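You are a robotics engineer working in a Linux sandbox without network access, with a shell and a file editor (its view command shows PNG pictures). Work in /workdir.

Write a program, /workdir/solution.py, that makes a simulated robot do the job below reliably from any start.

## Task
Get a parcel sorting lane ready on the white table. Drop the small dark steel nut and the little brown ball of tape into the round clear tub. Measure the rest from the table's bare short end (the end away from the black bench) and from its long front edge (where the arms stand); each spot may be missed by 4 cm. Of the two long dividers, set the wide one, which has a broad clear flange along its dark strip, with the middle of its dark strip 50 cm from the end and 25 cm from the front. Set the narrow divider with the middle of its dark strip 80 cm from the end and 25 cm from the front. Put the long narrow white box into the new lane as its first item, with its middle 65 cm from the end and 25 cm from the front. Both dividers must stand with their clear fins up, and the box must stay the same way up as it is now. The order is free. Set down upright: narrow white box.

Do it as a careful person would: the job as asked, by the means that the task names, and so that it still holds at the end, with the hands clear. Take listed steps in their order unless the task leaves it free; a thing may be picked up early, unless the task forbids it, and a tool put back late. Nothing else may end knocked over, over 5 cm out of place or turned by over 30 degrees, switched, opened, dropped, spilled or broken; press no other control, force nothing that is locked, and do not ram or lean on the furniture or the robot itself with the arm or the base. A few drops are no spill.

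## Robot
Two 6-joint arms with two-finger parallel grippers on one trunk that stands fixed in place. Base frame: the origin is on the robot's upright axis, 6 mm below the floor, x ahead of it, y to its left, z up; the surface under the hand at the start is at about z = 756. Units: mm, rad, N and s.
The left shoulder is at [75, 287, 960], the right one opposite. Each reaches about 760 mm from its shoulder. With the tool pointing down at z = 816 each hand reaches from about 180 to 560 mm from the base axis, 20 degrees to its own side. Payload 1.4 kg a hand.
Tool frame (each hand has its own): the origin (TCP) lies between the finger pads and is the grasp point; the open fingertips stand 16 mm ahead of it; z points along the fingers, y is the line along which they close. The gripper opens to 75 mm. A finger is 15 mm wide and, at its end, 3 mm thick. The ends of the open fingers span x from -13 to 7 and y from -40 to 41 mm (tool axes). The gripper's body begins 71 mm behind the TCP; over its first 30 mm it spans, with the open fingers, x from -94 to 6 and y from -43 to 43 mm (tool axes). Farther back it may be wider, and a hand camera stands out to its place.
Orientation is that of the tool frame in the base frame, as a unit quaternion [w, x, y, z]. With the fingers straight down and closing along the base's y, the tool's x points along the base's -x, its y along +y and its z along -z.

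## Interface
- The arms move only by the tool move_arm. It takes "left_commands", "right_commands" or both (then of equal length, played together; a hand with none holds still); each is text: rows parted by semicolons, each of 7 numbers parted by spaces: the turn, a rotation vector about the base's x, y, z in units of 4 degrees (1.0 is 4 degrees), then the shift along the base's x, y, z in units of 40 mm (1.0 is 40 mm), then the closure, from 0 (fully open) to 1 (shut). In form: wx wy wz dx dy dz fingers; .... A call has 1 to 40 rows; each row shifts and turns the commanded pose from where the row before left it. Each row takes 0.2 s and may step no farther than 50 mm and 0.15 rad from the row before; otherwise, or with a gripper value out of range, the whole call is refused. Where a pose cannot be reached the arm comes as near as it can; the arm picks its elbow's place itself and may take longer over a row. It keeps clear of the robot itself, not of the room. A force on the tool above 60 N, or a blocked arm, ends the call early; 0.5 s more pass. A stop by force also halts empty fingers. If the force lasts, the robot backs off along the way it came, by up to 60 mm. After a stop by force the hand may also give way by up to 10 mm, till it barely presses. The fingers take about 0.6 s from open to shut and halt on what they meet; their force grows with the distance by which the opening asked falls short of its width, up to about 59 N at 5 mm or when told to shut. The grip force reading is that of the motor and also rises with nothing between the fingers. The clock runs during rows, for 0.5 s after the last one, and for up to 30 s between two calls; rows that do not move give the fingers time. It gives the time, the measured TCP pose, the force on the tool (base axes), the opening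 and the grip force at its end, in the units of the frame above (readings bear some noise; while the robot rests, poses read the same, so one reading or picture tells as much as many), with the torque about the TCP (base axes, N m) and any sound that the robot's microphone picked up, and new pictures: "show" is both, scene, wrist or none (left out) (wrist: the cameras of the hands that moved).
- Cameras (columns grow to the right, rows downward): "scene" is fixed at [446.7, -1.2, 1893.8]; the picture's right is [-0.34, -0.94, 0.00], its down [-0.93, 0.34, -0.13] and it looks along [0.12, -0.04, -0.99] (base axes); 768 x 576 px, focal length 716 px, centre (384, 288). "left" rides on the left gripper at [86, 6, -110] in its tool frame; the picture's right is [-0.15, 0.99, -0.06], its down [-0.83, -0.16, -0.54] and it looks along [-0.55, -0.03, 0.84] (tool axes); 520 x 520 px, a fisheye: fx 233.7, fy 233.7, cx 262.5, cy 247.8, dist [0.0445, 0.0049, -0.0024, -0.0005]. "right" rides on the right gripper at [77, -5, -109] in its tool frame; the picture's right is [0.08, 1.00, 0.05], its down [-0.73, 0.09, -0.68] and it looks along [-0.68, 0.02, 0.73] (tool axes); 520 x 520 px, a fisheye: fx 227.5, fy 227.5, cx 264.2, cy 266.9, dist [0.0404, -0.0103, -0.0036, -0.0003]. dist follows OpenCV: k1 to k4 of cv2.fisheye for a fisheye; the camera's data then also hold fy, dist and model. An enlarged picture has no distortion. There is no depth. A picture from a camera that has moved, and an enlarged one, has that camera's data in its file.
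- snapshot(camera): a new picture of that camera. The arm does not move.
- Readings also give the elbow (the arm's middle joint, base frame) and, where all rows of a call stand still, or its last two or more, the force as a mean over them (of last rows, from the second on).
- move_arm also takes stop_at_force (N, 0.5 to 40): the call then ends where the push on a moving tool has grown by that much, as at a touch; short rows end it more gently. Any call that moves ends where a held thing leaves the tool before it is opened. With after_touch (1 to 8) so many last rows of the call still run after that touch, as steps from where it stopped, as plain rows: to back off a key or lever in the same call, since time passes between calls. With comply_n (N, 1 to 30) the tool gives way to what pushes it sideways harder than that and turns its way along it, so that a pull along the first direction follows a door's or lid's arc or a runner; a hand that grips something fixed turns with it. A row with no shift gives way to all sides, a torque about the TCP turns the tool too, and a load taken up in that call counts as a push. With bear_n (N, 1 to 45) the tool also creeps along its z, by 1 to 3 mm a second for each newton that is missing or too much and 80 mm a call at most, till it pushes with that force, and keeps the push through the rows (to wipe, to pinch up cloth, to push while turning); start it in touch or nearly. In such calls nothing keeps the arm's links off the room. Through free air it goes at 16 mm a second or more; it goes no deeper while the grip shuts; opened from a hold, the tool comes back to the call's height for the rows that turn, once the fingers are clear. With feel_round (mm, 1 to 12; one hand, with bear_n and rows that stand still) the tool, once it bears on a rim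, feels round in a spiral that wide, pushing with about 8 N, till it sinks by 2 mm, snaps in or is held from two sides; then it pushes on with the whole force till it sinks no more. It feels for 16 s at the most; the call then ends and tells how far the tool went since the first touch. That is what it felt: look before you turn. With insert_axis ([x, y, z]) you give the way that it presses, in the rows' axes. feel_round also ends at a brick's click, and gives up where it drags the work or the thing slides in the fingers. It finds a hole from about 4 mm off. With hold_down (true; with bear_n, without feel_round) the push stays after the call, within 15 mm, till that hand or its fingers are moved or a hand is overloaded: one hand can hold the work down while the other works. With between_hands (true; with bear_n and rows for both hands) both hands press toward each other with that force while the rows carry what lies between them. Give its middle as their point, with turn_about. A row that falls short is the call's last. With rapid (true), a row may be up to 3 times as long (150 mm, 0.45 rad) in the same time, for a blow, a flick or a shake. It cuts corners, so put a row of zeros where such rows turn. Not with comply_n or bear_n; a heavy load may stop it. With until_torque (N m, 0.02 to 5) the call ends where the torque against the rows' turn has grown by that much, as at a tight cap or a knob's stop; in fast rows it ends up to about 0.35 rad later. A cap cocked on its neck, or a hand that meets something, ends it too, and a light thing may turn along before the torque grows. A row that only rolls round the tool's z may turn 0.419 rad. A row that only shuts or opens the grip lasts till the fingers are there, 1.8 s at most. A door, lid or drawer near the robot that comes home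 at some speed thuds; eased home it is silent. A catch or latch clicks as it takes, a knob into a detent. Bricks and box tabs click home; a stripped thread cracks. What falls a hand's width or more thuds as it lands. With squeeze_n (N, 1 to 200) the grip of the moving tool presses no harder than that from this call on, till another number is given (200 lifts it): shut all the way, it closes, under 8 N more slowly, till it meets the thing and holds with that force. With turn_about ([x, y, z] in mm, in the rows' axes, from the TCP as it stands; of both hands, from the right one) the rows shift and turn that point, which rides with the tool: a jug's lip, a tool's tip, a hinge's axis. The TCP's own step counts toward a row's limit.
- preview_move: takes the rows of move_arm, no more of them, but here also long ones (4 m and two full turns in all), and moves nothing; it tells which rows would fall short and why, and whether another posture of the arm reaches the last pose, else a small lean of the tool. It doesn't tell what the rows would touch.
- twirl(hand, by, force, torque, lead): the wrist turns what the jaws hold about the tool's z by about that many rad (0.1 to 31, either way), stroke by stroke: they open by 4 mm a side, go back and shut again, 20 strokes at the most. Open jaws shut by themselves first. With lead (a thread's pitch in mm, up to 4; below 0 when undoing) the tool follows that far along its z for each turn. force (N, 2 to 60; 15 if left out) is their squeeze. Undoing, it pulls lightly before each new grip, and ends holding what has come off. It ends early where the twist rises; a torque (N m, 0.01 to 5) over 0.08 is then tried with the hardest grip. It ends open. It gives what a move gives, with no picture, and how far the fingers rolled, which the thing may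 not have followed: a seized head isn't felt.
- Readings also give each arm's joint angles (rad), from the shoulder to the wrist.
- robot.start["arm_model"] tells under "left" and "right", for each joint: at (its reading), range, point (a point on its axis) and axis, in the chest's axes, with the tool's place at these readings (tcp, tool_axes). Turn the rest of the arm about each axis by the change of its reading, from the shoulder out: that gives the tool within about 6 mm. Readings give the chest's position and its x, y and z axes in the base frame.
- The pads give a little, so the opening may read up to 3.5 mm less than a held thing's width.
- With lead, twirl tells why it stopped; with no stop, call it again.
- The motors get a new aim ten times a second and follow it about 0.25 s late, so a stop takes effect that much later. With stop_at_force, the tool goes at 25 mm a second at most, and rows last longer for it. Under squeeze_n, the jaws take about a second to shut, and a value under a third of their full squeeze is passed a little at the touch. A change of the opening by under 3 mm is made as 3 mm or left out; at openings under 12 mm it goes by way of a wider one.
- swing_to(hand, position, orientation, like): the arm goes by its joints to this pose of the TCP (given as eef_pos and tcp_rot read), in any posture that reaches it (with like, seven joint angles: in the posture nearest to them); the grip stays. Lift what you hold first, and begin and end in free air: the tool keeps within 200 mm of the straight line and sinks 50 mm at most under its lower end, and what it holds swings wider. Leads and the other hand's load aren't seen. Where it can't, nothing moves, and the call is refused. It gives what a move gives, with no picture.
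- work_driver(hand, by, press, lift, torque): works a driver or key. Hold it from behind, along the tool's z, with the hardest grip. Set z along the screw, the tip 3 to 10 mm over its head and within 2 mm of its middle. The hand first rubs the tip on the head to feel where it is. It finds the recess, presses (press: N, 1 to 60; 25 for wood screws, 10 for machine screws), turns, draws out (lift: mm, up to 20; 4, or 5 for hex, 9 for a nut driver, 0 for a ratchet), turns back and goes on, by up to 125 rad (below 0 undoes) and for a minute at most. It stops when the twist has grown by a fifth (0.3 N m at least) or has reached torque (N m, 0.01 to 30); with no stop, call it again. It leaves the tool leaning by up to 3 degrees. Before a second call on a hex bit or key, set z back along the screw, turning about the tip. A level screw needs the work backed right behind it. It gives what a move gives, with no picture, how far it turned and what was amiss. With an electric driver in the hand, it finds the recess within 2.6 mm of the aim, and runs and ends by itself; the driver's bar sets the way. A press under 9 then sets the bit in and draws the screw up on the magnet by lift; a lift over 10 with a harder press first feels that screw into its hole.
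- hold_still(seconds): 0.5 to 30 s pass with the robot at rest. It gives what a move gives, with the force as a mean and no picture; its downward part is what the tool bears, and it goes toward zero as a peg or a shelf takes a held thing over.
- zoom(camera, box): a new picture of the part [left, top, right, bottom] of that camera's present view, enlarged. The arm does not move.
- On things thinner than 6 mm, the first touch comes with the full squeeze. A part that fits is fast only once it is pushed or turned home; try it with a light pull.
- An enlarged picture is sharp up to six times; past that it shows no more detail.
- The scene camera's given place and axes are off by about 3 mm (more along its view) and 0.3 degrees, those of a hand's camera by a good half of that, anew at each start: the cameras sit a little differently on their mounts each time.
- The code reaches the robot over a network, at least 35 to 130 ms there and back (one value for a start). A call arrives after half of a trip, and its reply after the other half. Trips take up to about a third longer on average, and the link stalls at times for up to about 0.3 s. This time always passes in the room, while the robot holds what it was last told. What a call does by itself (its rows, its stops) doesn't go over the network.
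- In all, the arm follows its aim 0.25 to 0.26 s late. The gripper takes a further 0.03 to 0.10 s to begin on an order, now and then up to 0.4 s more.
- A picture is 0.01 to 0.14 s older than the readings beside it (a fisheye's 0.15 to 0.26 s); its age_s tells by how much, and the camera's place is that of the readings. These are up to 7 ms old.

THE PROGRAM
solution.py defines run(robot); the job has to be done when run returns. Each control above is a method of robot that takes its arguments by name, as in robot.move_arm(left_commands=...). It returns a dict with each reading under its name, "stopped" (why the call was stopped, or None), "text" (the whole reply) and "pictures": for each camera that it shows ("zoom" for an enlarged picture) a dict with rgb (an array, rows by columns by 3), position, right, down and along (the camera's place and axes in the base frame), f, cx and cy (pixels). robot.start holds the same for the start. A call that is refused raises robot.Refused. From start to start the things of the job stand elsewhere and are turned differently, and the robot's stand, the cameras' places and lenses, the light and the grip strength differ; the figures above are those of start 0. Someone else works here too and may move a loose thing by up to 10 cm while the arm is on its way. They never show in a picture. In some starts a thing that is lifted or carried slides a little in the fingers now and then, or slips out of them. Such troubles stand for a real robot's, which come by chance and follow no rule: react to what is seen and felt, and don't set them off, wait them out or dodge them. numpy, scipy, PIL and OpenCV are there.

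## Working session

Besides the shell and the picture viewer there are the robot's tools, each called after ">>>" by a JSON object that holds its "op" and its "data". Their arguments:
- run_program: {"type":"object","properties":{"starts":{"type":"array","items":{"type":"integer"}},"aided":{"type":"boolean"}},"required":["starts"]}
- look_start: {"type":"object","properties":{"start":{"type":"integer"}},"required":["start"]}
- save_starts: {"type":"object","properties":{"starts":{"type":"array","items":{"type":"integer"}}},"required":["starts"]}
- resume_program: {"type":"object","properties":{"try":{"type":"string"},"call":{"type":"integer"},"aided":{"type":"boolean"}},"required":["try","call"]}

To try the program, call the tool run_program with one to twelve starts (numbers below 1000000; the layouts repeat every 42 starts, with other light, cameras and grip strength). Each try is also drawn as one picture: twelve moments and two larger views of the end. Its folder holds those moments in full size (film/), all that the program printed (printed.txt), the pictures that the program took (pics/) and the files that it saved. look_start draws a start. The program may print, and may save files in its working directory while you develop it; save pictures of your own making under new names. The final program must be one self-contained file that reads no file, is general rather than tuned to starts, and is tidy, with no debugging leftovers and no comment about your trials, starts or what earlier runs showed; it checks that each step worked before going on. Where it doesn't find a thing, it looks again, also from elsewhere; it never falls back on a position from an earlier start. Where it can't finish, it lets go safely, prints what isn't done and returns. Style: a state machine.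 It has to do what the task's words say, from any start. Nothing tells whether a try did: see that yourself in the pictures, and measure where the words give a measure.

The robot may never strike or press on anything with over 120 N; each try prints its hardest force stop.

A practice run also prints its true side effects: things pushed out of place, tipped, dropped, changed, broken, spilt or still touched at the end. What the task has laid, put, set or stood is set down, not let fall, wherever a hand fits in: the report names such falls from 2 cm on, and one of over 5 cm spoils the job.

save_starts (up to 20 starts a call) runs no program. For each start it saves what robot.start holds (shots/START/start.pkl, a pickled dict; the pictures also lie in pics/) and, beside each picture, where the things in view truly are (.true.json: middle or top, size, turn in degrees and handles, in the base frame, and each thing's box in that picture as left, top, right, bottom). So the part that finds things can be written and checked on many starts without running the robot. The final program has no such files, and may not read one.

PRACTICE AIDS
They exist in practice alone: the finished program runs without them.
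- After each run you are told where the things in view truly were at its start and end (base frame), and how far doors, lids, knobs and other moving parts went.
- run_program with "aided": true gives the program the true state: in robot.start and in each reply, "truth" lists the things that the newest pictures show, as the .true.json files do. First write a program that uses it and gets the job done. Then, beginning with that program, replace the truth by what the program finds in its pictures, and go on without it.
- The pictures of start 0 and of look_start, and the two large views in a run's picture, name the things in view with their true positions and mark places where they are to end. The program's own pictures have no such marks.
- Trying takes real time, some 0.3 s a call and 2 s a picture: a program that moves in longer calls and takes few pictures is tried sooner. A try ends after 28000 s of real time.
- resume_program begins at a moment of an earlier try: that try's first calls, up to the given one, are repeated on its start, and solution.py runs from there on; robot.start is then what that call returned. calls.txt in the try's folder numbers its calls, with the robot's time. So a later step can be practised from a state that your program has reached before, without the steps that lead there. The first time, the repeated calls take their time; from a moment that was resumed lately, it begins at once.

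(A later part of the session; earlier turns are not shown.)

```bash
cd /workdir && sed -n 520,1080p solution.py
```

```text
def fin_evidence(view, strip):
    """How plainly a fin's pale top and a narrow flange show on a strip's right."""
    offsets = np.arange(-7, 7.1, 0.5)
    top = profile_beside(view, strip, FIN_GAP[NARROW] + offsets, strip.height)
    foot = profile_beside(view, strip, FLANGE[NARROW] + offsets, STRIP_TOP)
    if foot[6] < -0.35:
        return 0.0
    return (top[7:-7] - np.maximum(top[:-14], top[14:])).max() + (foot[12:] - foot[:-12]).max()


def both_ways(strip, name):
    """The two dividers that a strip may belong to: with the fin on either side of it."""
    for yaw in (strip.yaw, strip.yaw + np.pi):
        inward = (strip.width - SHAPES[name][1]) / 2
        yield Thing(name, strip.centre + turned(yaw, 0, inward), yaw, *SHAPES[name])


def find_dividers(view, table):
    """Both dividers, told apart by the broad flange; or none."""
    strips = find_strips(view, table)
    if len(strips) < 2:
        return []
    pairs = []
    for strip, other in (strips, strips[::-1]):
        for wide in both_ways(strip, WIDE):
            rim = wide.point(np.linspace(-190, 190, 20), -wide.width / 2 - FLANGE[WIDE])
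            gaps = other.distance(rim)
            evidence = max(flange_evidence(view, wide), 0.05 * (np.median(gaps) < 20))
            pairs.append((evidence + 0.002 * strip.width - (gaps.min() < -5), wide, other))
    _, wide, other = max(pairs, key=lambda pair: pair[0])
    toward, away = sorted(both_ways(other, NARROW),
                          key=lambda narrow: wide.distance(narrow.point(0, -30)))
    plainly_away = fin_evidence(view, away) > max(0.1, fin_evidence(view, toward))
    return [wide, away if plainly_away else toward]


def find_box(view, table, others):
    best_score, best = 0.0, None
    for centre, yaw in find_rectangles(view, table, CARD_TONE, SHAPES[BOX], (1, 4), 0.12, 8):
        box, fit = fit_outline(view, Thing(BOX, centre, yaw, *SHAPES[BOX]), (6, 4, 2.5, 2))
        creamy = 0.012 < top_tone(view, WARM, box, box.height) < 0.15   # the table is greyer
        if (fit.support < 0.6 or fit.seen.mean() < 0.5 or not 49 < box.width < 74
                or not creamy or not table.bears(box.centre)
                or any(other.distance(box.centre) < 5 for other in others)):
            continue
        score = fit.matched.mean() ** 3 * min(top_tone(view, CARD_TONE, box, box.height), 0.2)
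        if score > best_score:
            best_score, best = score, box
    return best


def find_tub(view, table, others):
    step, height = 3.0, SHAPES[TUB][2]
    points = patch(table.middle(height), table.yaw, TABLE_DEPTH + 100, WORK_LENGTH + 100, step)
    image = view.sample(TONES[TUB], points, blur=0.8)
    slopes = np.nan_to_num(np.gradient(image))
    slopes = slopes / np.maximum(np.hypot(*slopes), 0.04)
    offsets = np.mgrid[-32:33, -32:33] * step
    radii = np.hypot(*offsets) + 1e-6
    found = []
    for radius in np.arange(63, 88, 3.0):
        ring = np.exp(-((radius - radii) / 3) ** 2)
        score = sum(cv2.filter2D(slope, -1, ring * offset / radii / ring.sum())
                    for slope, offset in zip(slopes, offsets))
        _, value, _, (column, row) = cv2.minMaxLoc(score)
        found.append((value, radius, points[row, column] - height * UP))
    for _, radius, centre in sorted(found, key=lambda item: -item[0])[:3]:
        guess = Thing(TUB, centre, 0.0, 2 * radius, 2 * radius, height)
        tub, fit = fit_outline(view, guess, (2, 2))
        if (fit.support > 0.5 and fit.seen.mean() > 0.45
                and all(other.distance(tub.centre) > 35 for other in others)):
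            return tub
    return None


def find_small(view, table, name, others):
    """The nut or the ball of tape, anywhere on the table but at the other things; or None."""
    step = 1.5
    points = patch(table.middle(), table.yaw, TABLE_DEPTH - 80, WORK_LENGTH, step)
    length, _, height = SHAPES[name]
    raised = points + height / 2 * UP
    orange = view.sample(ORANGE, raised)
    image = orange if name == WAD else -view.sample(BRIGHT, raised)
    core = np.where(np.isfinite(image), smooth(image, length / 5 / step), np.inf)
    ring = np.sort([shift_image(core, turned(angle, 1.15 * length / step)[:2], order=0, cval=np.inf)
                    for angle in np.arange(0, 360, 22.5) * DEG], axis=0)
    score = np.nan_to_num(core, posinf=-9) - ring[-2 if name == NUT else -6]
    if name == NUT:
        score -= np.maximum(smooth(orange, 6 / step) - smooth(orange, 30 / step) - 0.1, 0) * 3
    for other in others:
        score[other.distance(points) < 5] = 0
    best = np.unravel_index(np.argmax(score), score.shape)
    if score[best] < 0.3:
        return None
    return Thing(name, points[best], 0.0, *SHAPES[name])


def find_spot(view, thing, reach):
    """The nut or the ball of tape, as seen within reach of where it should be; or None."""
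    middle = thing.point(up=thing.height / 2)
    across = unit(np.cross(middle - view.origin, UP))
    upward = unit(np.cross(across, middle - view.origin))
    offsets = np.arange(-reach - thing.length, reach + thing.length, 1.0)
    points = middle + offsets[:, None] * across + offsets[:, None, None] * upward
    rays = points - view.origin
    places = view.origin + rays * (middle[2] - view.origin[2]) / np.minimum(rays[..., 2:], -1)
    places[..., 2] = thing.centre[2]
    orange, dark = (view.sample(tone, points, blur=1.0) for tone in (ORANGE, -BRIGHT))
    orange, dark = orange - middle_value(orange), dark - middle_value(dark)
    image = np.nan_to_num(orange if thing.name == WAD else dark * (orange < 0.25))
    # The tone of its body: that of a patch larger than the nut's hole.
    body = np.sort(image[norm(places - thing.centre) < reach + 5])[-60:][0]
    mask = image > max(0.25, body * (0.4 if thing.name == WAD else 0.63))
    mask = cv2.morphologyEx(mask.astype(np.uint8), cv2.MORPH_CLOSE, np.ones((5, 5), np.uint8))
    spots = []
    for outline in cv2.findContours(mask, cv2.RETR_EXTERNAL, cv2.CHAIN_APPROX_NONE)[0]:
        (column, row), sides, _ = cv2.minAreaRect(outline)
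        narrow, long = np.sort(sides) / thing.length
        gap = cv2.distanceTransform(cv2.fillPoly(np.ones_like(mask), [outline], 0), cv2.DIST_L2, 3)
        contrast = middle_value(image[gap == 0]) - middle_value(image[abs(gap - 4) < 1])
        offset = norm(points[round(row), round(column)] - middle)
        if 0.4 < narrow < 1.6 and long < 2.4 and offset < reach and contrast > SHADOW_CONTRAST:
            spots.append((offset, round(row), round(column)))
    return replace(thing, centre=places[min(spots)[1:]]) if spots else None


def find_along(view, thing, reach):
    """A divider, the box or the tub, slid by no more than reach along its length; or None."""
    shifts = [turned(thing.yaw, *shift)
              for shift in product(range(-reach, reach + 1, 4), range(-12, 13, 4))]
    shift = best_guesses(view, TONES.get(thing.name, BRIGHT), lambda x: thing.moved(*x).edges(),
                         shifts, 1.2)[0]
    found, fit = fit_outline(view, thing.moved(*shift))
    if thing.name in FLANGE:
        found, fit = fit_outline(view, centre_along(view, found))
    ends = abs(found.edges()[1] @ turned(found.yaw, 1)) < 0.5
    if thing.name == BOX and fit.matched[ends].sum() < 0.3 * fit.seen[ends].sum():
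        return None
    return found if fit.support > 0.55 and abs(found.length - thing.length) < 12 else None


def find_again(view, thing):
    """A thing near where it is thought to be: as it shows, as it was if hidden, or None if gone."""
    if thing.name in (NUT, WAD):
        hidden = np.isnan(view.sample(BRIGHT, patch(thing.centre, 0.0, 40, 40, 5))).any()
        return thing if hidden else find_spot(view, thing, 15)
    hidden_part = np.isnan(view.sample(BRIGHT, thing.edges()[0][None])).mean()
    if hidden_part > 0.5:
        return thing
    return find_along(view, thing, 120 if thing.name == BOX and hidden_part < 0.1 else 12)


def find_close(view, thing):
    """A divider, the box or the tub in a close picture, near where it should be; or None."""
    tone = TONES.get(thing.name, BRIGHT)
    across, turns = range(-24, 25, 3), np.array([-3, 0, 3]) * DEG
    along, spread = [0], [1, 15, 3, 0.05, 0.1]
    if thing.name == BOX:
        thing = replace(thing, width=thing.width + 2)   # from afar, its rounded folds don't show
        tone, along, spread = CLOSE_CARD_TONES, range(-24, 25, 4), [10, 15, 5, 0.05, 1.5]
    elif thing.name == TUB:
        along = across = range(-32, 33, 4)
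        turns, spread = [0], [15, 15, 5, 0.001, 1.5]
    points, tangents = thing.edges_from(view.origin)
    ahead, left, up = thing.local(points).T

    def shaped(x):
        return replace(thing.moved(*turned(thing.yaw, *x[:3]), x[3]), width=thing.width + x[4])

    def model(x):
        return shaped(x).point(ahead, left * (1 + x[4] / thing.width), up), tangents

    guesses = product(along, across, (-7, 0, 7), turns, [0])
    fit = max((fit_edges(view, tone, model, guess, spread, (7, 4, 3), blur=1.0)
               for guess in best_guesses(view, tone, model, guesses, 2.0, 5)),
              key=lambda fit: fit.matched.sum())
    found = shaped(fit.values)
    too_pale = thing.name in FLANGE and top_tone(view, BRIGHT, found, STRIP_TOP) > -0.3
    return None if too_pale or fit.support < 0.5 or fit.matched.sum() < 14 else found


# ---------------------------------------------------------------- the robot

FULL_OPENING = 75.0
TIP_AHEAD = 16.0
TIP_CORNER = np.array([5.5, 0.0, 15.4])     # where a fingertip ends, to the hand's camera
TRAVEL_HEIGHT = 190.0       # of the tool over the table
HOVER = 55.0                # of the tool over a grasp
LIGHT_PUSH, SURE_PUSH, HARD_PUSH = 4.5, 7.0, 11.0   # the joints' friction can read as a light one


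class Setback(Exception):
    """A step did not go as it should."""


class Slip(Setback):
    """The fingers closed in on the way."""


def tool_frame(heading, lean=0.0, roll=0.0):
    """Fingers down, closing across the heading; lean swings them ahead, roll to the left."""
    upright = Rotation.from_euler("xy", [0, np.pi - lean])
    columns = (Rotation.from_euler("x", roll) * upright).as_matrix().T
    return np.stack([turned(heading, *column) for column in columns], -1)


def drawn_back(position, frame, rise=HOVER):
    """The pose, drawn back along the fingers till it is so much higher."""
    return position + frame[:, 2] * rise / frame[2, 2], frame


def hand_balls(opening):
    """Balls (x, y, z, radius) in the tool frame that fill out fingers, body, camera and wrist."""
    half = opening / 2
    one_side = [(-3, half, 8, 8), (-12, half + 4, -22, 16), (-8, half + 12, -56, 16),
                (-58, half + 12, -62, 16), (-18, 25, -95, 25), (-72, 25, -95, 25)]
    return np.array(one_side + [(x, -y, z, r) for x, y, z, r in one_side]
                    + [(40, 0, -115, 22), (84, 0, -120, 30), (-44, 0, -170, 45)], float)


class Hand:
    """One arm.  Its poses are true ones: the readings, put right by what the cameras found.

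    The joints are soft, so every move is given as a step from where the tool is
    measured to be; repeating a move takes out what sag and friction have left.
    """

    def __init__(self, robot, side, readings):
        self.robot, self.side, self.readings = robot, side, readings
        self.sign = 1 if side == "left" else -1
        self.shoulder = np.array([60.0, 300.0 * self.sign, readings["chest position"][2]])
        self.usual_shift = np.zeros(3)      # true place less read place
        self.shift = np.zeros(3)            # the same, where the hand works now
        self.wrist_errors = np.zeros(3)     # of pitch, yaw and roll
        self.camera_shifts = []             # of the camera on its bracket, as measured so far
        self.asked_opening = FULL_OPENING

    def reading(self, name):
        return np.array(self.readings[f"{self.side}_{name}"], float)

    @property
    def opening(self):
        return float(self.reading("grip_width"))

    @property
    def push(self):
        """How hard the tool presses down."""
        return self.reading("force")[2]

    @property
    def read_frame(self):
        return Rotation.from_quat(np.roll(self.reading("tcp_rot"), -1)).as_matrix()

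    @property
    def position(self):
        return self.reading("eef_pos") + self.shift

    @property
    def frame(self):
        axes = self.wrist_axes(self.position, self.read_frame)
        return rotation(axes @ self.wrist_errors) @ self.read_frame

    def lowest_tip(self):
        """The height of the fingertips' lowest corner."""
        corners = list(product((-7, 7), (-self.opening / 2, self.opening / 2), [TIP_AHEAD]))
        return self.position[2] + (corners @ self.frame[2]).min()

    def azimuth(self, position):
        offset = position - self.shoulder
        return np.arctan2(offset[..., 1], offset[..., 0])

    def wrist(self, position, frame):
        return position - frame @ [44.0, 0.0, 166.2]

    def wrist_axes(self, position, frame):
        pitch = turned(self.azimuth(self.wrist(position, frame)), 0, 1)
        return np.stack([pitch, unit(np.cross(pitch, frame[..., 2])), frame[..., 2]], -1)

    def as_read(self, position, frame):
        error = self.wrist_axes(position, frame) @ self.wrist_errors
        return position - self.shift, rotation(-error) @ frame

    def slack(self, position, frame):
        """How far these poses are from the arm's limits; a joint's degree counts as 3 mm."""
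        position, frame = self.as_read(position, frame)
        pitch_axis, yaw_axis, roll_axis = np.moveaxis(self.wrist_axes(position, frame), -1, 0)
        outward, link = np.cross(pitch_axis, UP), np.cross(yaw_axis, pitch_axis)
        span = self.wrist(position, frame) - 74 * link - self.shoulder - 20 * outward
        upper, fore = 264.0, 252.3
        bend = np.arccos(np.clip((norm(span) ** 2 - upper ** 2 - fore ** 2)
                                 / (2 * upper * fore), -1, 1))
        shoulder = (np.arctan2(dot(span, outward), span[..., 2])
                    - np.arctan2(fore * np.sin(bend), upper + fore * np.cos(bend)))
        pitch = wrap(np.arctan2(dot(link, outward), link[..., 2]) - shoulder - bend - 0.24)
        yaw = np.arcsin(np.clip(dot(roll_axis, pitch_axis), -1, 1))
        roll = np.arccos(np.clip(dot(yaw_axis, frame[..., 0]), -1, 1))
        joints = np.min([1.536 - abs(pitch), 1.2 - abs(yaw), 2.059 - roll, 2.5 - bend], axis=0)
        return np.min([upper + fore - 1 - norm(span), dot(span, outward) - 110,
                       3 * joints / DEG], axis=0)

    def eased(self, position, frame):
        """A pose in free air, drawn in or leant outward as far as the arm needs."""
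        draws, leans = np.array(list(product(range(0, 100, 8), range(0, 32, 4))), float).T
        azimuth = self.azimuth(position)
        positions = position - turned(azimuth, draws)
        frames = rotation(turned(azimuth, 0, -leans * DEG)) @ frame
        lack = np.maximum(8 - self.slack(positions, frames), 0)
        best = np.argmin(20 * lack + draws + 6 * leans)
        return positions[best], frames[best]

    def send(self, steps, **options):
        closure = 1 - self.asked_opening / FULL_OPENING
        rows = [" ".join(f"{value:.5f}" for value in (*turn / (4 * DEG), *shift / 40, closure))
                for turn, shift in steps]
        for first in range(0, len(rows), 40):
            options[f"{self.side}_commands"] = "; ".join(rows[first:first + 40])
            reply = self.robot.move_arm(**options)
            self.readings.update(reply)
            if reply["stopped"]:
                kind = Slip if "left the tool" in reply["stopped"] else Setback
                raise kind(f"the {self.side} arm was {reply['stopped']}")

    def follow(self, poses, pace=25.0):
        """Move through the poses, at most pace mm a row."""
        steps = []
        position, frame = self.reading("eef_pos"), self.read_frame
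        for pose in poses:
            next_position, next_frame = self.as_read(*pose)
            turn, shift = rotation_vector(next_frame @ frame.T), next_position - position
            count = int(max(norm(shift), 320 * norm(turn)) / pace) + 1
            steps += [(turn / count, shift / count)] * count
            position, frame = next_position, next_frame
        self.send(steps + [np.zeros((2, 3))])

    def nudge(self, shift, pace=10.0):
        count = int(norm(shift) / pace) + 1
        self.send([(np.zeros(3), shift / count)] * count + [np.zeros((2, 3))])

    def settle(self, position, frame, across=3.0, within=5.0, tries=4, pace=20.0):
        """Move to a pose till it is met, most closely along the fingers' closing line."""
        for _ in range(tries):
            self.follow([(position, frame)], pace)
            miss = position - self.position
            met = (abs(miss @ frame[:, 1]) < across and norm(miss) < within
                   and norm(rotation_vector(frame @ self.frame.T)) < 2.5 * DEG)
            if met or self.push > HARD_PUSH:
                break

    def travel(self, position, frame, height):
        """Rise to a height, swing round the shoulder, and stop there, over the position."""
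        start = self.eased(np.r_[self.position[:2], max(self.position[2], height)], self.frame)
        end = self.eased(np.r_[position[:2], max(position[2], height)], frame)
        if self.position[2] < height - 30:
            self.follow([start], 30)
        first, last = self.azimuth(start[0]), self.azimuth(end[0])
        back = rotation((first - last) * UP)
        shift = back @ (end[0] - self.shoulder) - (start[0] - self.shoulder)
        level = tool_frame(first)
        tilts = [rotation_vector(start[1] @ level.T), rotation_vector(back @ end[1] @ level.T)]
        poses = []
        for part in np.linspace(0, 1, 9)[1:]:
            swing = rotation(part * (last - first) * UP)
            tilt = rotation((1 - part) * tilts[0] + part * tilts[1])
            reach = swing @ (start[0] - self.shoulder + part * shift)
            poses.append(self.eased(self.shoulder + reach, swing @ tilt @ level))
        self.follow(poses, 45)

    def reach_in(self, position, frame, across):
        """Go down along the fingers to a pose; slowly while more than so far off that line."""
        unloaded, step = self.push, 6.0
        for _ in range(16):
            rise = self.position[2] - position[2] - step
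            self.follow([drawn_back(position, frame, rise if rise > 4 else 0)], 8)
            if self.push > max(unloaded + 8, SURE_PUSH):
                break
            if self.position[2] < position[2] + 6:
                return
            aside = abs((position - self.position) @ frame[:, 1])
            step = np.interp(aside, [across, 2 * across], [12, 3])
        raise Setback("the fingers do not get down far enough")

    def touch_down(self, height):
        """Go down by small steps till the tool, or what it holds, rests: at about that height.

        Friction alone can hold the arm for a step or two, so an early stall has to last longer.
        """
        pressed = 0.0
        while True:
            before = self.position[2]
            low = before < height + 2
            stalled = pressed >= (9 if low or self.push > HARD_PUSH else 18)
            if stalled or (low and self.push > SURE_PUSH):
                break
            if before < height - 25:
                raise Setback("there is nothing to rest on")
            self.nudge(-5 * UP)
            sunk = before - self.position[2]
            pressed = 5 - sunk + (pressed if sunk < 2 else 0)
        self.nudge((pressed + 1) * UP)

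    def unload(self):
        """Ease off till the tool hardly presses down; else the arm would spring once it is free."""
        for _ in range(8):
            if self.push < LIGHT_PUSH:
                break
            self.nudge(min(self.push, 15) * UP)

    def set_fingers(self, opening, squeeze=200):
        self.asked_opening = min(opening, FULL_OPENING)
        self.send([np.zeros((2, 3))] * 3, squeeze_n=squeeze)

    def look(self):
        """A picture from this hand's camera, with the hand itself masked."""
        view = View(self.robot.snapshot(camera=self.side)["pictures"][self.side])
        position, frame = self.position, self.frame
        correction = frame @ self.read_frame.T
        view.origin = position + correction @ (view.origin - self.reading("eef_pos"))
        view.axes = correction @ view.axes
        if self.opening > FULL_OPENING - 5:
            self.camera_shifts += self.measure_camera_shifts(view)
        view.origin += frame @ np.median(self.camera_shifts or [np.zeros(3)], axis=0)
        depths = np.linspace(TIP_AHEAD, -75, 8)
        backs, thicknesses = np.linspace(-10, -85, 8), np.linspace(3, 34, 8)
        for sign in (1, -1):
            finger = [(x, sign * (self.opening / 2 + y), z)
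                      for z, back, thickness in zip(depths, backs, thicknesses)
                      for x, y in product((7, back), (0, thickness))]
            view.hide(position + np.array(finger) @ frame.T, 3)
        body = np.array(list(product((-94, 6), range(-75, 76, 25), (-66, -200))))
        view.hide(position + body @ frame.T, 3)
        return view

    def measure_camera_shifts(self, view):
        """How far the camera sits off its given place, by each open finger's inner edge and tip."""
        position, frame = self.position, self.frame
        edge = np.linspace([-12, self.opening / 2, 8], [-36, self.opening / 2, -22], 12)

        def model(x):
            sides = [(edge + [0, x[1], 0]) * [1, sign, 1] - [0, x[0], 0] for sign in (1, -1)]
            return joined([(position + side @ frame.T, sign * np.gradient(side, axis=0) @ frame.T)
                           for side, sign in zip(sides, (-1, 1))])

        fit = fit_edges(view, BRIGHT, model, [0, 0], [3, 3], (9, 4, 3))
        if fit.support < 0.9:
            return []
        sideways, spread = np.array([0.0, 1.0, 0.0]), self.opening / 2 + fit.values[1]
        shift = fit.values[0] * sideways
        outward = unit(np.cross(sideways, TIP_CORNER - (view.origin - position) @ frame))
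        offsets = np.arange(-7, 7.1, 0.25)[:, None, None] * outward
        shifts = []
        for sign in (1, -1):
            tip = TIP_CORNER - shift + sign * (spread + np.arange(0, 4, 0.5))[:, None] * sideways
            darkest = view.sample(BRIGHT, position + (tip + offsets) @ frame.T).min(1)
            shifts.append(shift - offsets[4 + np.argmax(darkest[8:] - darkest[:-8]), 0])
        return shifts

    def reading_errors(self, view, edges):
        """The wrist's errors and the shift, from a picture of edges at known places; or None."""
        position, axes = self.position, self.wrist_axes(self.position, self.frame)
        _, apart = np.unique(view.project(edges[0]) // 10, axis=0, return_index=True)
        points, tangents = edges[0][apart], edges[1][apart]
        tone = BRIGHT - 0.5 * WARM

        def model(x):
            turn = rotation(axes @ x[:3])
            return position + (points - position - x[3:]) @ turn, tangents @ turn

        def best_fit(guesses):
            return max((fit_edges(view, tone, model, guess, [0.1] * 3 + [6] * 3, (12, 7, 4, 2.5))
                        for guess in guesses), key=lambda fit: fit.matched.sum() * fit.support)

        turns = [(*turn, 0, 0, 0) for turn in product(np.arange(-10, 11, 2) * DEG, repeat=3)]
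        fit = best_fit(best_guesses(view, tone, model, turns, 3.0, 5))
        # A tilt about the table under the hand hardly shows, so try several.
        below = (points[:, 2].min() - position[2]) * UP
        tilts = np.array(list(product((-3, 0, 3), (-6, -3, 0, 3, 6), [0]))) * DEG
        fit = best_fit(fit.values + np.c_[tilts, np.cross(below, tilts @ axes.T)])
        return fit.values if fit.support > 0.65 and fit.matched.sum() >= 40 else None

    def hide_in(self, view):
        """Mask this arm in another camera's picture."""
        position, frame, elbow = self.position, self.frame, self.reading("elbow")
        wrist = position - frame @ [44, 0, 240]
        view.hide([self.shoulder - 60 * UP, elbow], 62)
        view.hide([elbow, wrist, (elbow + wrist) / 2 + 40 * UP], 62)
        view.hide([wrist, position - frame @ [44, 0, 150]], 102)
        for *centre, radius in hand_balls(self.opening):
            view.hide([position + frame @ centre, position - frame @ [20, 0, 130]], radius + 18)


# ---------------------------------------------------------------- planning

OPENINGS = {NUT: 42.0, WAD: 60.0, WIDE: 44.0, NARROW: 44.0, BOX: FULL_OPENING}
LOW_LIFT, HIGH_LIFT = 22.0, 72.0
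FIN_GRIP_HEIGHT = 32.0
BOX_GRIP_DEPTH = 14.0
FIRM_ROLL, FIRM_LEAN = 10 * DEG, 30 * DEG
RELEASE_ROLL = 8 * DEG


def plate_obstacle(table):
    """The robot's shoulder plate, as if it stood on the table."""
    length, width, _ = PLATE[1] - PLATE[0]
    level = table.corner[2]
    return Thing("plate", np.r_[PLATE.mean(0)[:2], level], 0.0, length, width, PLATE[1, 2] - level)


def room_at(points, obstacles):
    return np.min([obstacle.distance(points) for obstacle in obstacles], axis=0)


def hand_room(position, frame, opening, obstacles):
    balls = hand_balls(opening)
    return (room_at(position + balls[:, :3] @ frame.T, obstacles) - balls[:, 3]).min()


def tightness(room, ample):
    """0 with ample room, 1 with none, and more with an overlap."""
    return (np.maximum(ample - room, 0) / ample) ** 2


def repeats(frame, tried):
    """How many of the tried tool frames are much the same as this one."""
    return sum(np.trace(frame @ other.T) > 1 + 2 * np.cos(12 * DEG) for other in tried)


def best_reach(hand, points, opening, obstacles, tried=()):
    """(cost, position, frame) of the easiest way to have the fingertips at one of the points."""
    options = []
    swings, leans = range(-90, 91, 15), range(0, 46, 5)
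    for (rank, point), swing, lean in product(enumerate(points), swings, leans):
        frame = tool_frame(hand.azimuth(point) + swing * DEG, lean * DEG)
        position = point - frame @ [0, 0, TIP_AHEAD - 3]
        cost = (0.04 * rank + abs(swing) / 500 + (lean / 45) ** 2 + 0.2 * repeats(frame, tried)
                + 1.5 * tightness(hand.slack(position, frame), 30)
                + 2 * tightness(hand_room(position, frame, opening, obstacles), 25))
        options.append((cost, position, frame))
    return min(options, key=lambda option: option[0])


@dataclass(frozen=True)
class Grasp:
    """A hold on a divider's fin or across the box."""
    hand: Hand
    turn: float         # of the hand's heading against the thing: 0 or pi
    back: float         # from the thing's middle, against the heading
    lean: float
    roll: float

    def is_firm(self):
        """Rolled or leant farther, the fingers hold by their corners only."""
        return abs(self.roll) < FIRM_ROLL and self.lean < FIRM_LEAN

    def at_release(self):
        """A box tilts with rolled fingers, so they come nearly upright before they let it go."""
        return replace(self, roll=np.clip(self.roll, -RELEASE_ROLL, RELEASE_ROLL))

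    def effort(self, thing):
        """What it costs to hold the thing so, as mm of path."""
        return (300 + (self.lean / DEG) ** 2 / 8 + 40 * abs(self.roll / DEG)
```

```bash
cd /workdir && sed -n 1080,1460p solution.py
```

```text
        return (300 + (self.lean / DEG) ** 2 / 8 + 40 * abs(self.roll / DEG)
                + 400 * (self.back / (45 if thing.name == BOX else 120)) ** 2)

    def pose(self, thing):
        if thing.name == BOX:
            left, up = 0.0, thing.height - BOX_GRIP_DEPTH
        else:
            left, up = -thing.width / 2 - FIN_GAP[thing.name], FIN_GRIP_HEIGHT
        return (thing.point(-self.back * np.cos(self.turn), left, up),
                tool_frame(thing.yaw + self.turn, self.lean, self.roll))


def all_grasps(hands, thing):
    if thing.name == BOX:
        backs, far_backs, rolls = (-20, 0, 20, 40), (20, 40, 65), (0, -8, 8, -15, 15, -22, 22)
    else:
        backs, far_backs, rolls = (-80, -40, 0, 40, 80, 120), (120, 160), (0,)
    stances = [*product(backs, (0, 15, 28)), *product(far_backs, (38, 46))]
    return [Grasp(hand, turn, back, lean * DEG, roll * DEG)
            for hand, turn, (back, lean), roll in product(hands, (0, np.pi), stances, rolls)]


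@dataclass
class Carry:
    """One hold on a thing, and the places that it goes through, from the first to the last."""
    grasp: Grasp
    places: list
    lifts: np.ndarray


class Planner:
    """Finds the way of one thing over the table, on a grid of places and turns round it."""
    STEP, TURN, CELL = 16.0, 6 * DEG, 4.0

    def __init__(self, table, hands, thing, others, lift, tried):
        self.table, self.thing, self.lift, self.tried = table, thing, lift, tried
        self.plate = plate_obstacle(table)
        self.obstacles = [*others, self.plate]
        self.charts = {}
        origin = table.measure(thing.centre)
        self.axes = [start + self.STEP * np.arange(min(round((low - start) / self.STEP), 0),
                                                   max(round((high - start) / self.STEP), 0) + 1)
                     for start, low, high in zip(origin, (440, 70), (1120, 470))]
        self.axes.append(thing.yaw + np.arange(0, 2 * np.pi - 0.01, self.TURN))
        self.shape = tuple(len(axis) for axis in self.axes)
        from_end, from_front, yaw = map(np.ravel, np.meshgrid(*self.axes, indexing="ij"))
        self.places = replace(thing, centre=table.point(from_end, from_front), yaw=yaw)
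        self.start = self.node_of(thing)
        ahead, left = thing.footprint()
        foot = np.c_[ahead, left, 0 * ahead, 0 * ahead][::2]
        self.ground_room = self.room_for(foot, others)
        self.room = self.room_for(foot + [0, 0, lift, 0], others)
        self.plate_room = self.room_for(foot, [self.plate])
        headroom = PLATE[0, 2] - table.corner[2] - thing.height
        if lift > LOW_LIFT or headroom < 5:
            self.room = np.minimum(self.room, self.plate_room)
            self.lifts = np.full(len(self.room), lift)
        else:   # it may duck under the plate
            self.lifts = np.minimum(lift, max(headroom - 10, 4) + self.plate_room.clip(0))
        self.grasps = all_grasps(hands, thing)
        self.firm_grasps = [grasp for grasp in self.grasps if grasp.is_firm()]

    def place(self, nodes):
        return replace(self.thing, centre=self.places.centre[nodes], yaw=self.places.yaw[nodes])

    def way_from(self, place):
        return np.hypot(norm(self.places.centre - place.centre),
                        wrap(self.places.yaw - place.yaw) * self.thing.length / 3)

    def node_of(self, place):
        return int(self.way_from(place).argmin())

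    def room_for(self, balls, obstacles):
        """The room round balls (ahead, left, up, radius) that ride with the thing, at each node."""
        room = np.full(self.shape, np.inf)
        for ahead, left, up, radius in balls:
            height = 8 * round(up / 8)
            key = (height, *(obstacle.name for obstacle in obstacles))
            if key not in self.charts:
                points = self.table.point(np.arange(0, 1700, self.CELL)[:, None],
                                          np.arange(-500, 1100, self.CELL), height)
                self.charts[key] = room_at(points, obstacles)
            inward, along, _ = turned(self.axes[2] - self.table.yaw, ahead, left).T
            rows = np.rint((self.axes[0][:, None, None] + along) / self.CELL).astype(int)
            columns = np.rint((self.axes[1][:, None] + inward + 500) / self.CELL).astype(int)
            room = np.minimum(room, self.charts[key][rows, columns] - radius)
        return room.ravel()

    def strain(self, grasp, place):
        """What it costs to take or leave the thing at this place; infinite if it can't be done."""
        pose = grasp.pose(place)
        slack = grasp.hand.slack(*pose)
        if slack < 4 or grasp.hand.slack(*drawn_back(*pose)) < 4:
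            return np.inf
        room = hand_room(*pose, OPENINGS[place.name], self.obstacles)
        return 400 * (tightness(slack, 35) + tightness(room, 20)) if room > 0 else np.inf

    def failures(self, grasp):
        return repeats(grasp.pose(self.thing)[1], self.tried)

    def suited(self, grasps, places, count):
        """The best of the grasps that work at each of the places, with their costs."""
        options = []
        for grasp in grasps:
            cost = grasp.effort(self.thing) + 200 * self.failures(grasp)
            for place in places:
                cost += self.strain(grasp, place) if cost < np.inf else 0
            if cost < np.inf:
                options.append((cost, grasp))
        chosen = []
        for cost, grasp in sorted(options, key=lambda option: option[0]):
            kinds = [(other.hand, other.turn) for _, other in chosen]
            if kinds.count((grasp.hand, grasp.turn)) < count:
                chosen.append((cost, grasp))
        return chosen

    def weights(self, grasp, passable):
        """The cost of a mm of path at each node, held so; infinite where it can't go."""
        weights = 1 + 6 * tightness(self.room, 45) + 4 * (self.plate_room < 10)
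        weights[~passable] = np.inf
        if grasp is None:
            return weights
        position, frame = grasp.pose(replace(self.thing, centre=self.lift / 2 * UP, yaw=0.0))
        balls = hand_balls(self.thing.width if self.thing.name == BOX else 0.0)
        balls[:, :3] = position + balls[:, :3] @ frame.T
        room = self.room_for(balls, self.obstacles)
        near = norm((self.places.centre - grasp.hand.shoulder)[:, :2]) < 640 + abs(grasp.back)
        nodes = np.flatnonzero(passable & near & (room > 0))
        slack = np.zeros(len(room))
        slack[nodes] = grasp.hand.slack(*grasp.pose(self.place(nodes))) if len(nodes) else 0
        weights += 6 * tightness(room, 35) + 3 * tightness(slack, 30)
        weights += (grasp.roll / FIRM_ROLL) ** 2
        return np.where(slack > 0, weights, np.inf)

    def routes(self, weights, end_costs):
        """The least cost from each node to an end, and the next node on that way."""
        count = len(weights)
        index = np.pad(np.arange(count).reshape(self.shape), ((1, 1), (1, 1), (0, 0)),
                       constant_values=count)
        weights = np.r_[weights, np.inf]
        nodes = np.flatnonzero(weights < np.inf)
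        ends = nodes[end_costs[nodes] < np.inf]
        links = [(np.full(len(ends), count), ends, end_costs[ends] + 1)]
        sizes = np.array([self.STEP, self.STEP, self.TURN * self.thing.length / 3])
        for step in list(product((-1, 0, 1), repeat=3))[14:]:
            beside = np.roll(index, step, (0, 1, 2))[1:-1, 1:-1].ravel()[nodes]
            costs = (weights[nodes] + weights[beside]) / 2 * norm(sizes * step)
            links.append((nodes[costs < np.inf], beside[costs < np.inf], costs[costs < np.inf]))
        rows, columns, costs = map(np.concatenate, zip(*links))
        graph = coo_matrix((costs, (rows, columns)), shape=(count + 1, count + 1)).tocsr()
        totals, following = dijkstra(graph, False, count, return_predecessors=True)
        return totals[:-1], following

    def plan(self, goals):
        """A Carry to one of the goals (cost, place), or to where a firm hold can take over."""
        ends = {self.node_of(place): (cost, place)
                for cost, place in sorted(goals, key=lambda goal: -goal[0])}
        end_costs = np.full(len(self.room), np.inf)
        end_costs[list(ends)] = [cost for cost, _ in ends.values()]
        # Near a tight start or goal, the thing may be as close to others as it is there.
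        needed = np.min([self.room[node] - 3 + 0.15 * self.way_from(self.place(node))
                         for node in (self.start, *ends)], axis=0)
        passable = self.room > np.minimum(needed, 14)
        if self.routes(self.weights(None, passable), end_costs)[0][self.start] == np.inf:
            return None
        trusted = [grasp for grasp in self.firm_grasps if self.failures(grasp) < 2]
        options = self.carries(trusted, passable, end_costs, ends)
        if not options:
            relay_costs = self.relay_costs(passable, end_costs, ends)
            options = (self.carries(self.grasps, passable, relay_costs)
                       or self.carries(self.grasps, passable, end_costs, ends))
        return min(options, key=lambda option: option[0])[1] if options else None

    def carries(self, grasps, passable, end_costs, ends=None):
        """(cost, Carry) for the likeliest grasps that get the thing to an end in one hold."""
        if ends:
            likely = [option for _, place in ends.values()
                      for option in self.suited(grasps, [self.thing, place], 2)]
        else:
            likely = self.suited(grasps, [self.thing], 3)
        options = []
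        for grasp, cost in {grasp: cost for cost, grasp in likely}.items():
            release = grasp.at_release()
            uprighting = 0 if release == grasp else 100 * self.weights(release, passable)
            totals, following = self.routes(self.weights(grasp, passable), end_costs + uprighting)
            if totals[self.start] == np.inf:
                continue
            nodes = [self.start, self.start]
            while following[nodes[-1]] < len(totals):
                nodes.append(following[nodes[-1]])
            places = [self.place(node) for node in nodes]
            if ends:
                places[-1] = ends[nodes[-1]][1]
            options.append((cost + totals[self.start], Carry(grasp, places, self.lifts[nodes])))
        return options

    def relay_costs(self, passable, end_costs, ends):
        """What is left to do from each node, were the thing set down there for another hold."""
        relay = np.full(len(end_costs), np.inf)
        for _, place in ends.values():
            for cost, grasp in self.suited(self.firm_grasps, [place], 2):
                weights = self.weights(grasp, passable)
                relay = np.minimum(relay, cost + 200 * weights + self.routes(weights, end_costs)[0])
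        relay[(self.ground_room < 20) | (self.way_from(self.thing) < 30)] = np.inf
        return relay


def goals_for(table, thing, obstacles, spot, play):
    """(cost, place) of the best place near a spot, for each way round, along the table's end."""
    goals = []
    ahead, left = thing.footprint()
    offsets = np.linspace(-play, play, 9)
    for yaw in (table.yaw, table.yaw + np.pi):
        options = []
        for along, inward in product(offsets, offsets):
            place = replace(thing, centre=table.point(spot[0] + along, spot[1] + inward), yaw=yaw)
            room = room_at(place.point(ahead, left, LOW_LIFT), obstacles).min()
            if room > -35 and np.hypot(along, inward) <= play:
                options.append((along ** 2 + inward ** 2 + 1200 * tightness(room, 16), place))
        goals += sorted(options, key=lambda option: option[0])[:1]
    return goals


# ---------------------------------------------------------------- the job

SQUEEZES = {NUT: 20, WAD: 10, WIDE: 200, NARROW: 200, BOX: 10}
HELD_WIDTHS = {NUT: (4, 20), WAD: (8, 44), WIDE: (1, 7), NARROW: (1, 7), BOX: (48, 74.3)}
AIMS = (0, 0, 5, -5)        # how far beyond a small thing the fingers go, from miss to miss
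PLAY = 18.0                 # how far off its spot a thing may be planned, to clear another
PARKING = [(875, 390), (875, 430), (830, 390), (800, 110)]  # for a divider that is in the way
GOOD_MISS = 17.0            # as measured; this leaves a margin for the cameras' errors
MOST_TRIES = 10             # at one thing
MOST_SEARCHES = 3           # that find nothing
MOST_SETBACKS = 30


class State(Enum):
    LOCATE = auto()
    CALIBRATE = auto()
    SURVEY = auto()
    SEARCH = auto()
    CHOOSE = auto()
    PINCH = auto()
    DROP = auto()
    GRASP = auto()
    CARRY = auto()
    SET_DOWN = auto()
    RECOVER = auto()
    FINISH = auto()
    END = auto()


class Job:
    """Each state is the method of its name, which returns the next state."""

    def __init__(self, robot):
        self.robot = robot
        readings = dict(robot.start)
        self.hands = [Hand(robot, side, readings) for side in ("left", "right")]
        self.table = Table(TABLE_HEIGHT_GUESS * UP, 0.0)
        self.things, self.planned_miss = {}, {}
        self.dropped, self.in_tub = set(), set()
        self.out_of_sight = set()           # what only a hand's camera has found
        self.tries = dict.fromkeys([NUT, WAD, WIDE, BOX, NARROW], 0)
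        self.tried = {name: [] for name in self.tries}      # tool frames that got no hold
        self.searches = self.setbacks = 0
        self.restart = State.LOCATE         # where to go on after a setback
        # The step under way: with what, which hand and plan, and the pose in which it took hold.
        self.name = self.hand = self.plan = self.hold = None

    def run(self):
        state = State.LOCATE
        while state is not State.END:
            try:
                state = getattr(self, state.name.lower())()
            except (Setback, self.robot.Refused) as trouble:
                print(f"{state.name}: {trouble}")
                self.setbacks += 1
                state = State.RECOVER if self.setbacks < MOST_SETBACKS + 5 else State.FINISH

    # ---- looking

    @property
    def level(self):
        return self.table.corner[2]

    def others(self, name):
        return [thing for thing in self.things.values() if thing.name != name]

    def missing(self):
        names = [name for name in SHAPES if name not in self.things and name not in self.in_tub]
        return names if self.table.end_found else names + ["table's bare end"]

    def overview(self):
        """A picture by the scene camera, with the robot masked."""
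        view = View(self.robot.snapshot(camera="scene")["pictures"]["scene"])
        view.hide(list(product(*PLATE.T)), 6)
        view.hide([[0, 0, 0], [0, 0, 1700]], 55)
        for hand in self.hands:
            hand.hide_in(view)
        return view

    def aloft(self, hand, azimuth, radius):
        return np.r_[hand.shoulder[:2], self.level] + turned(azimuth, radius, 0, TRAVEL_HEIGHT)

    def park(self, *hands):
        """Swing arms aside, out of each other's way and the scene camera's."""
        for hand in hands:
            azimuth = hand.sign * (88 * DEG + max(hand.sign * self.table.yaw, 0))
            position = self.aloft(hand, azimuth, 235) + 20 * UP
            if norm(position - hand.position) > 40:
                hand.travel(position, tool_frame(azimuth), position[2])

    def look_down(self, hand, azimuth, radius):
        """A picture by a hand's camera from high over the table."""
        self.park(*(other for other in self.hands if other is not hand))
        position = self.aloft(hand, azimuth, radius)
        heading = azimuth + np.clip(self.table.yaw - azimuth, -0.5, 0.5)
        hand.travel(position, tool_frame(heading, 12 * DEG), position[2])
        view = hand.look()
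        for y in np.arange(PLATE[0, 1], PLATE[1, 1], 61):
            view.hide(list(product(PLATE[:, 0], (y, y + 61), PLATE[:, 2])), 10)
        return view

    def views_from_elsewhere(self):
        for hand, swing in product(self.hands[::-1], (-35, 0, 35)):
            yield self.look_down(hand, self.table.yaw + swing * DEG, 420 - 70 * self.searches)

    def find_missing(self, view):
        if {WIDE, NARROW} & set(self.missing()):
            self.things.update((thing.name, thing) for thing in find_dividers(view, self.table))
        dividers = [thing for thing in self.things.values() if thing.name in FLANGE]
        if dividers and not self.table.end_found:
            start = min(self.table.measure(divider.centre)[0] for divider in dividers) - 150
            self.table = find_bare_end(view, self.table, start) or self.table
        for name, finder in ((BOX, find_box), (TUB, find_tub)):
            if name in self.missing() and (thing := finder(view, self.table, self.others(name))):
                self.things[name] = thing
        tub = self.things.get(TUB)
        for name in (WAD, NUT):
            if name not in self.missing():
                continue
            thing = find_small(view, self.table, name, self.others(TUB))
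            if tub and not thing and name in self.dropped:
                thing = find_spot(view, Thing(name, tub.centre, 0.0, *SHAPES[name]), tub.width / 2)
            if tub and thing and tub.distance(thing.centre) < 0:
                self.in_tub.add(name)
            elif thing:
                self.things[name] = thing

    def locate(self):
        """Find the table and what is on it."""
        self.table = find_long_edges(self.overview(), self.level) or self.table
        self.park(*self.hands)
        for view in chain((self.overview() for _ in range(2)), self.views_from_elsewhere()):
            if table := find_long_edges(view, self.level):
                self.table, self.things = table, {}
                self.find_missing(view)
                return State.CALIBRATE
        print("The table is not to be seen.")
        return State.FINISH

    def calibrate(self):
        """Match each hand's camera to the scene camera; that also gives the table's height."""
        landmarks = [thing for thing in self.things.values() if thing.name in (WIDE, NARROW, TUB)]
        errors = []
        for hand in self.hands:
            found = []
            for inward, radius in ((35, 430), (20, 320), (0, 400), (50, 380), (-20, 400)):
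                view = self.look_down(hand, self.table.yaw - hand.sign * inward * DEG, radius)
                edges = [thing.edges_from(view.origin) for thing in landmarks]
                values = hand.reading_errors(view, joined([self.table.edges(), *edges]))
                if values is not None:
                    found.append(values)
                if len(found) == 3:
                    break
            if not found:
                print(f"The {hand.side} arm's readings could not be checked.")
            errors.append(np.median(found or [np.zeros(6)], axis=0))
        # All that was found slides along the scene camera's rays to the table's true height.
        camera = np.array(self.robot.start["pictures"]["scene"]["position"])
```

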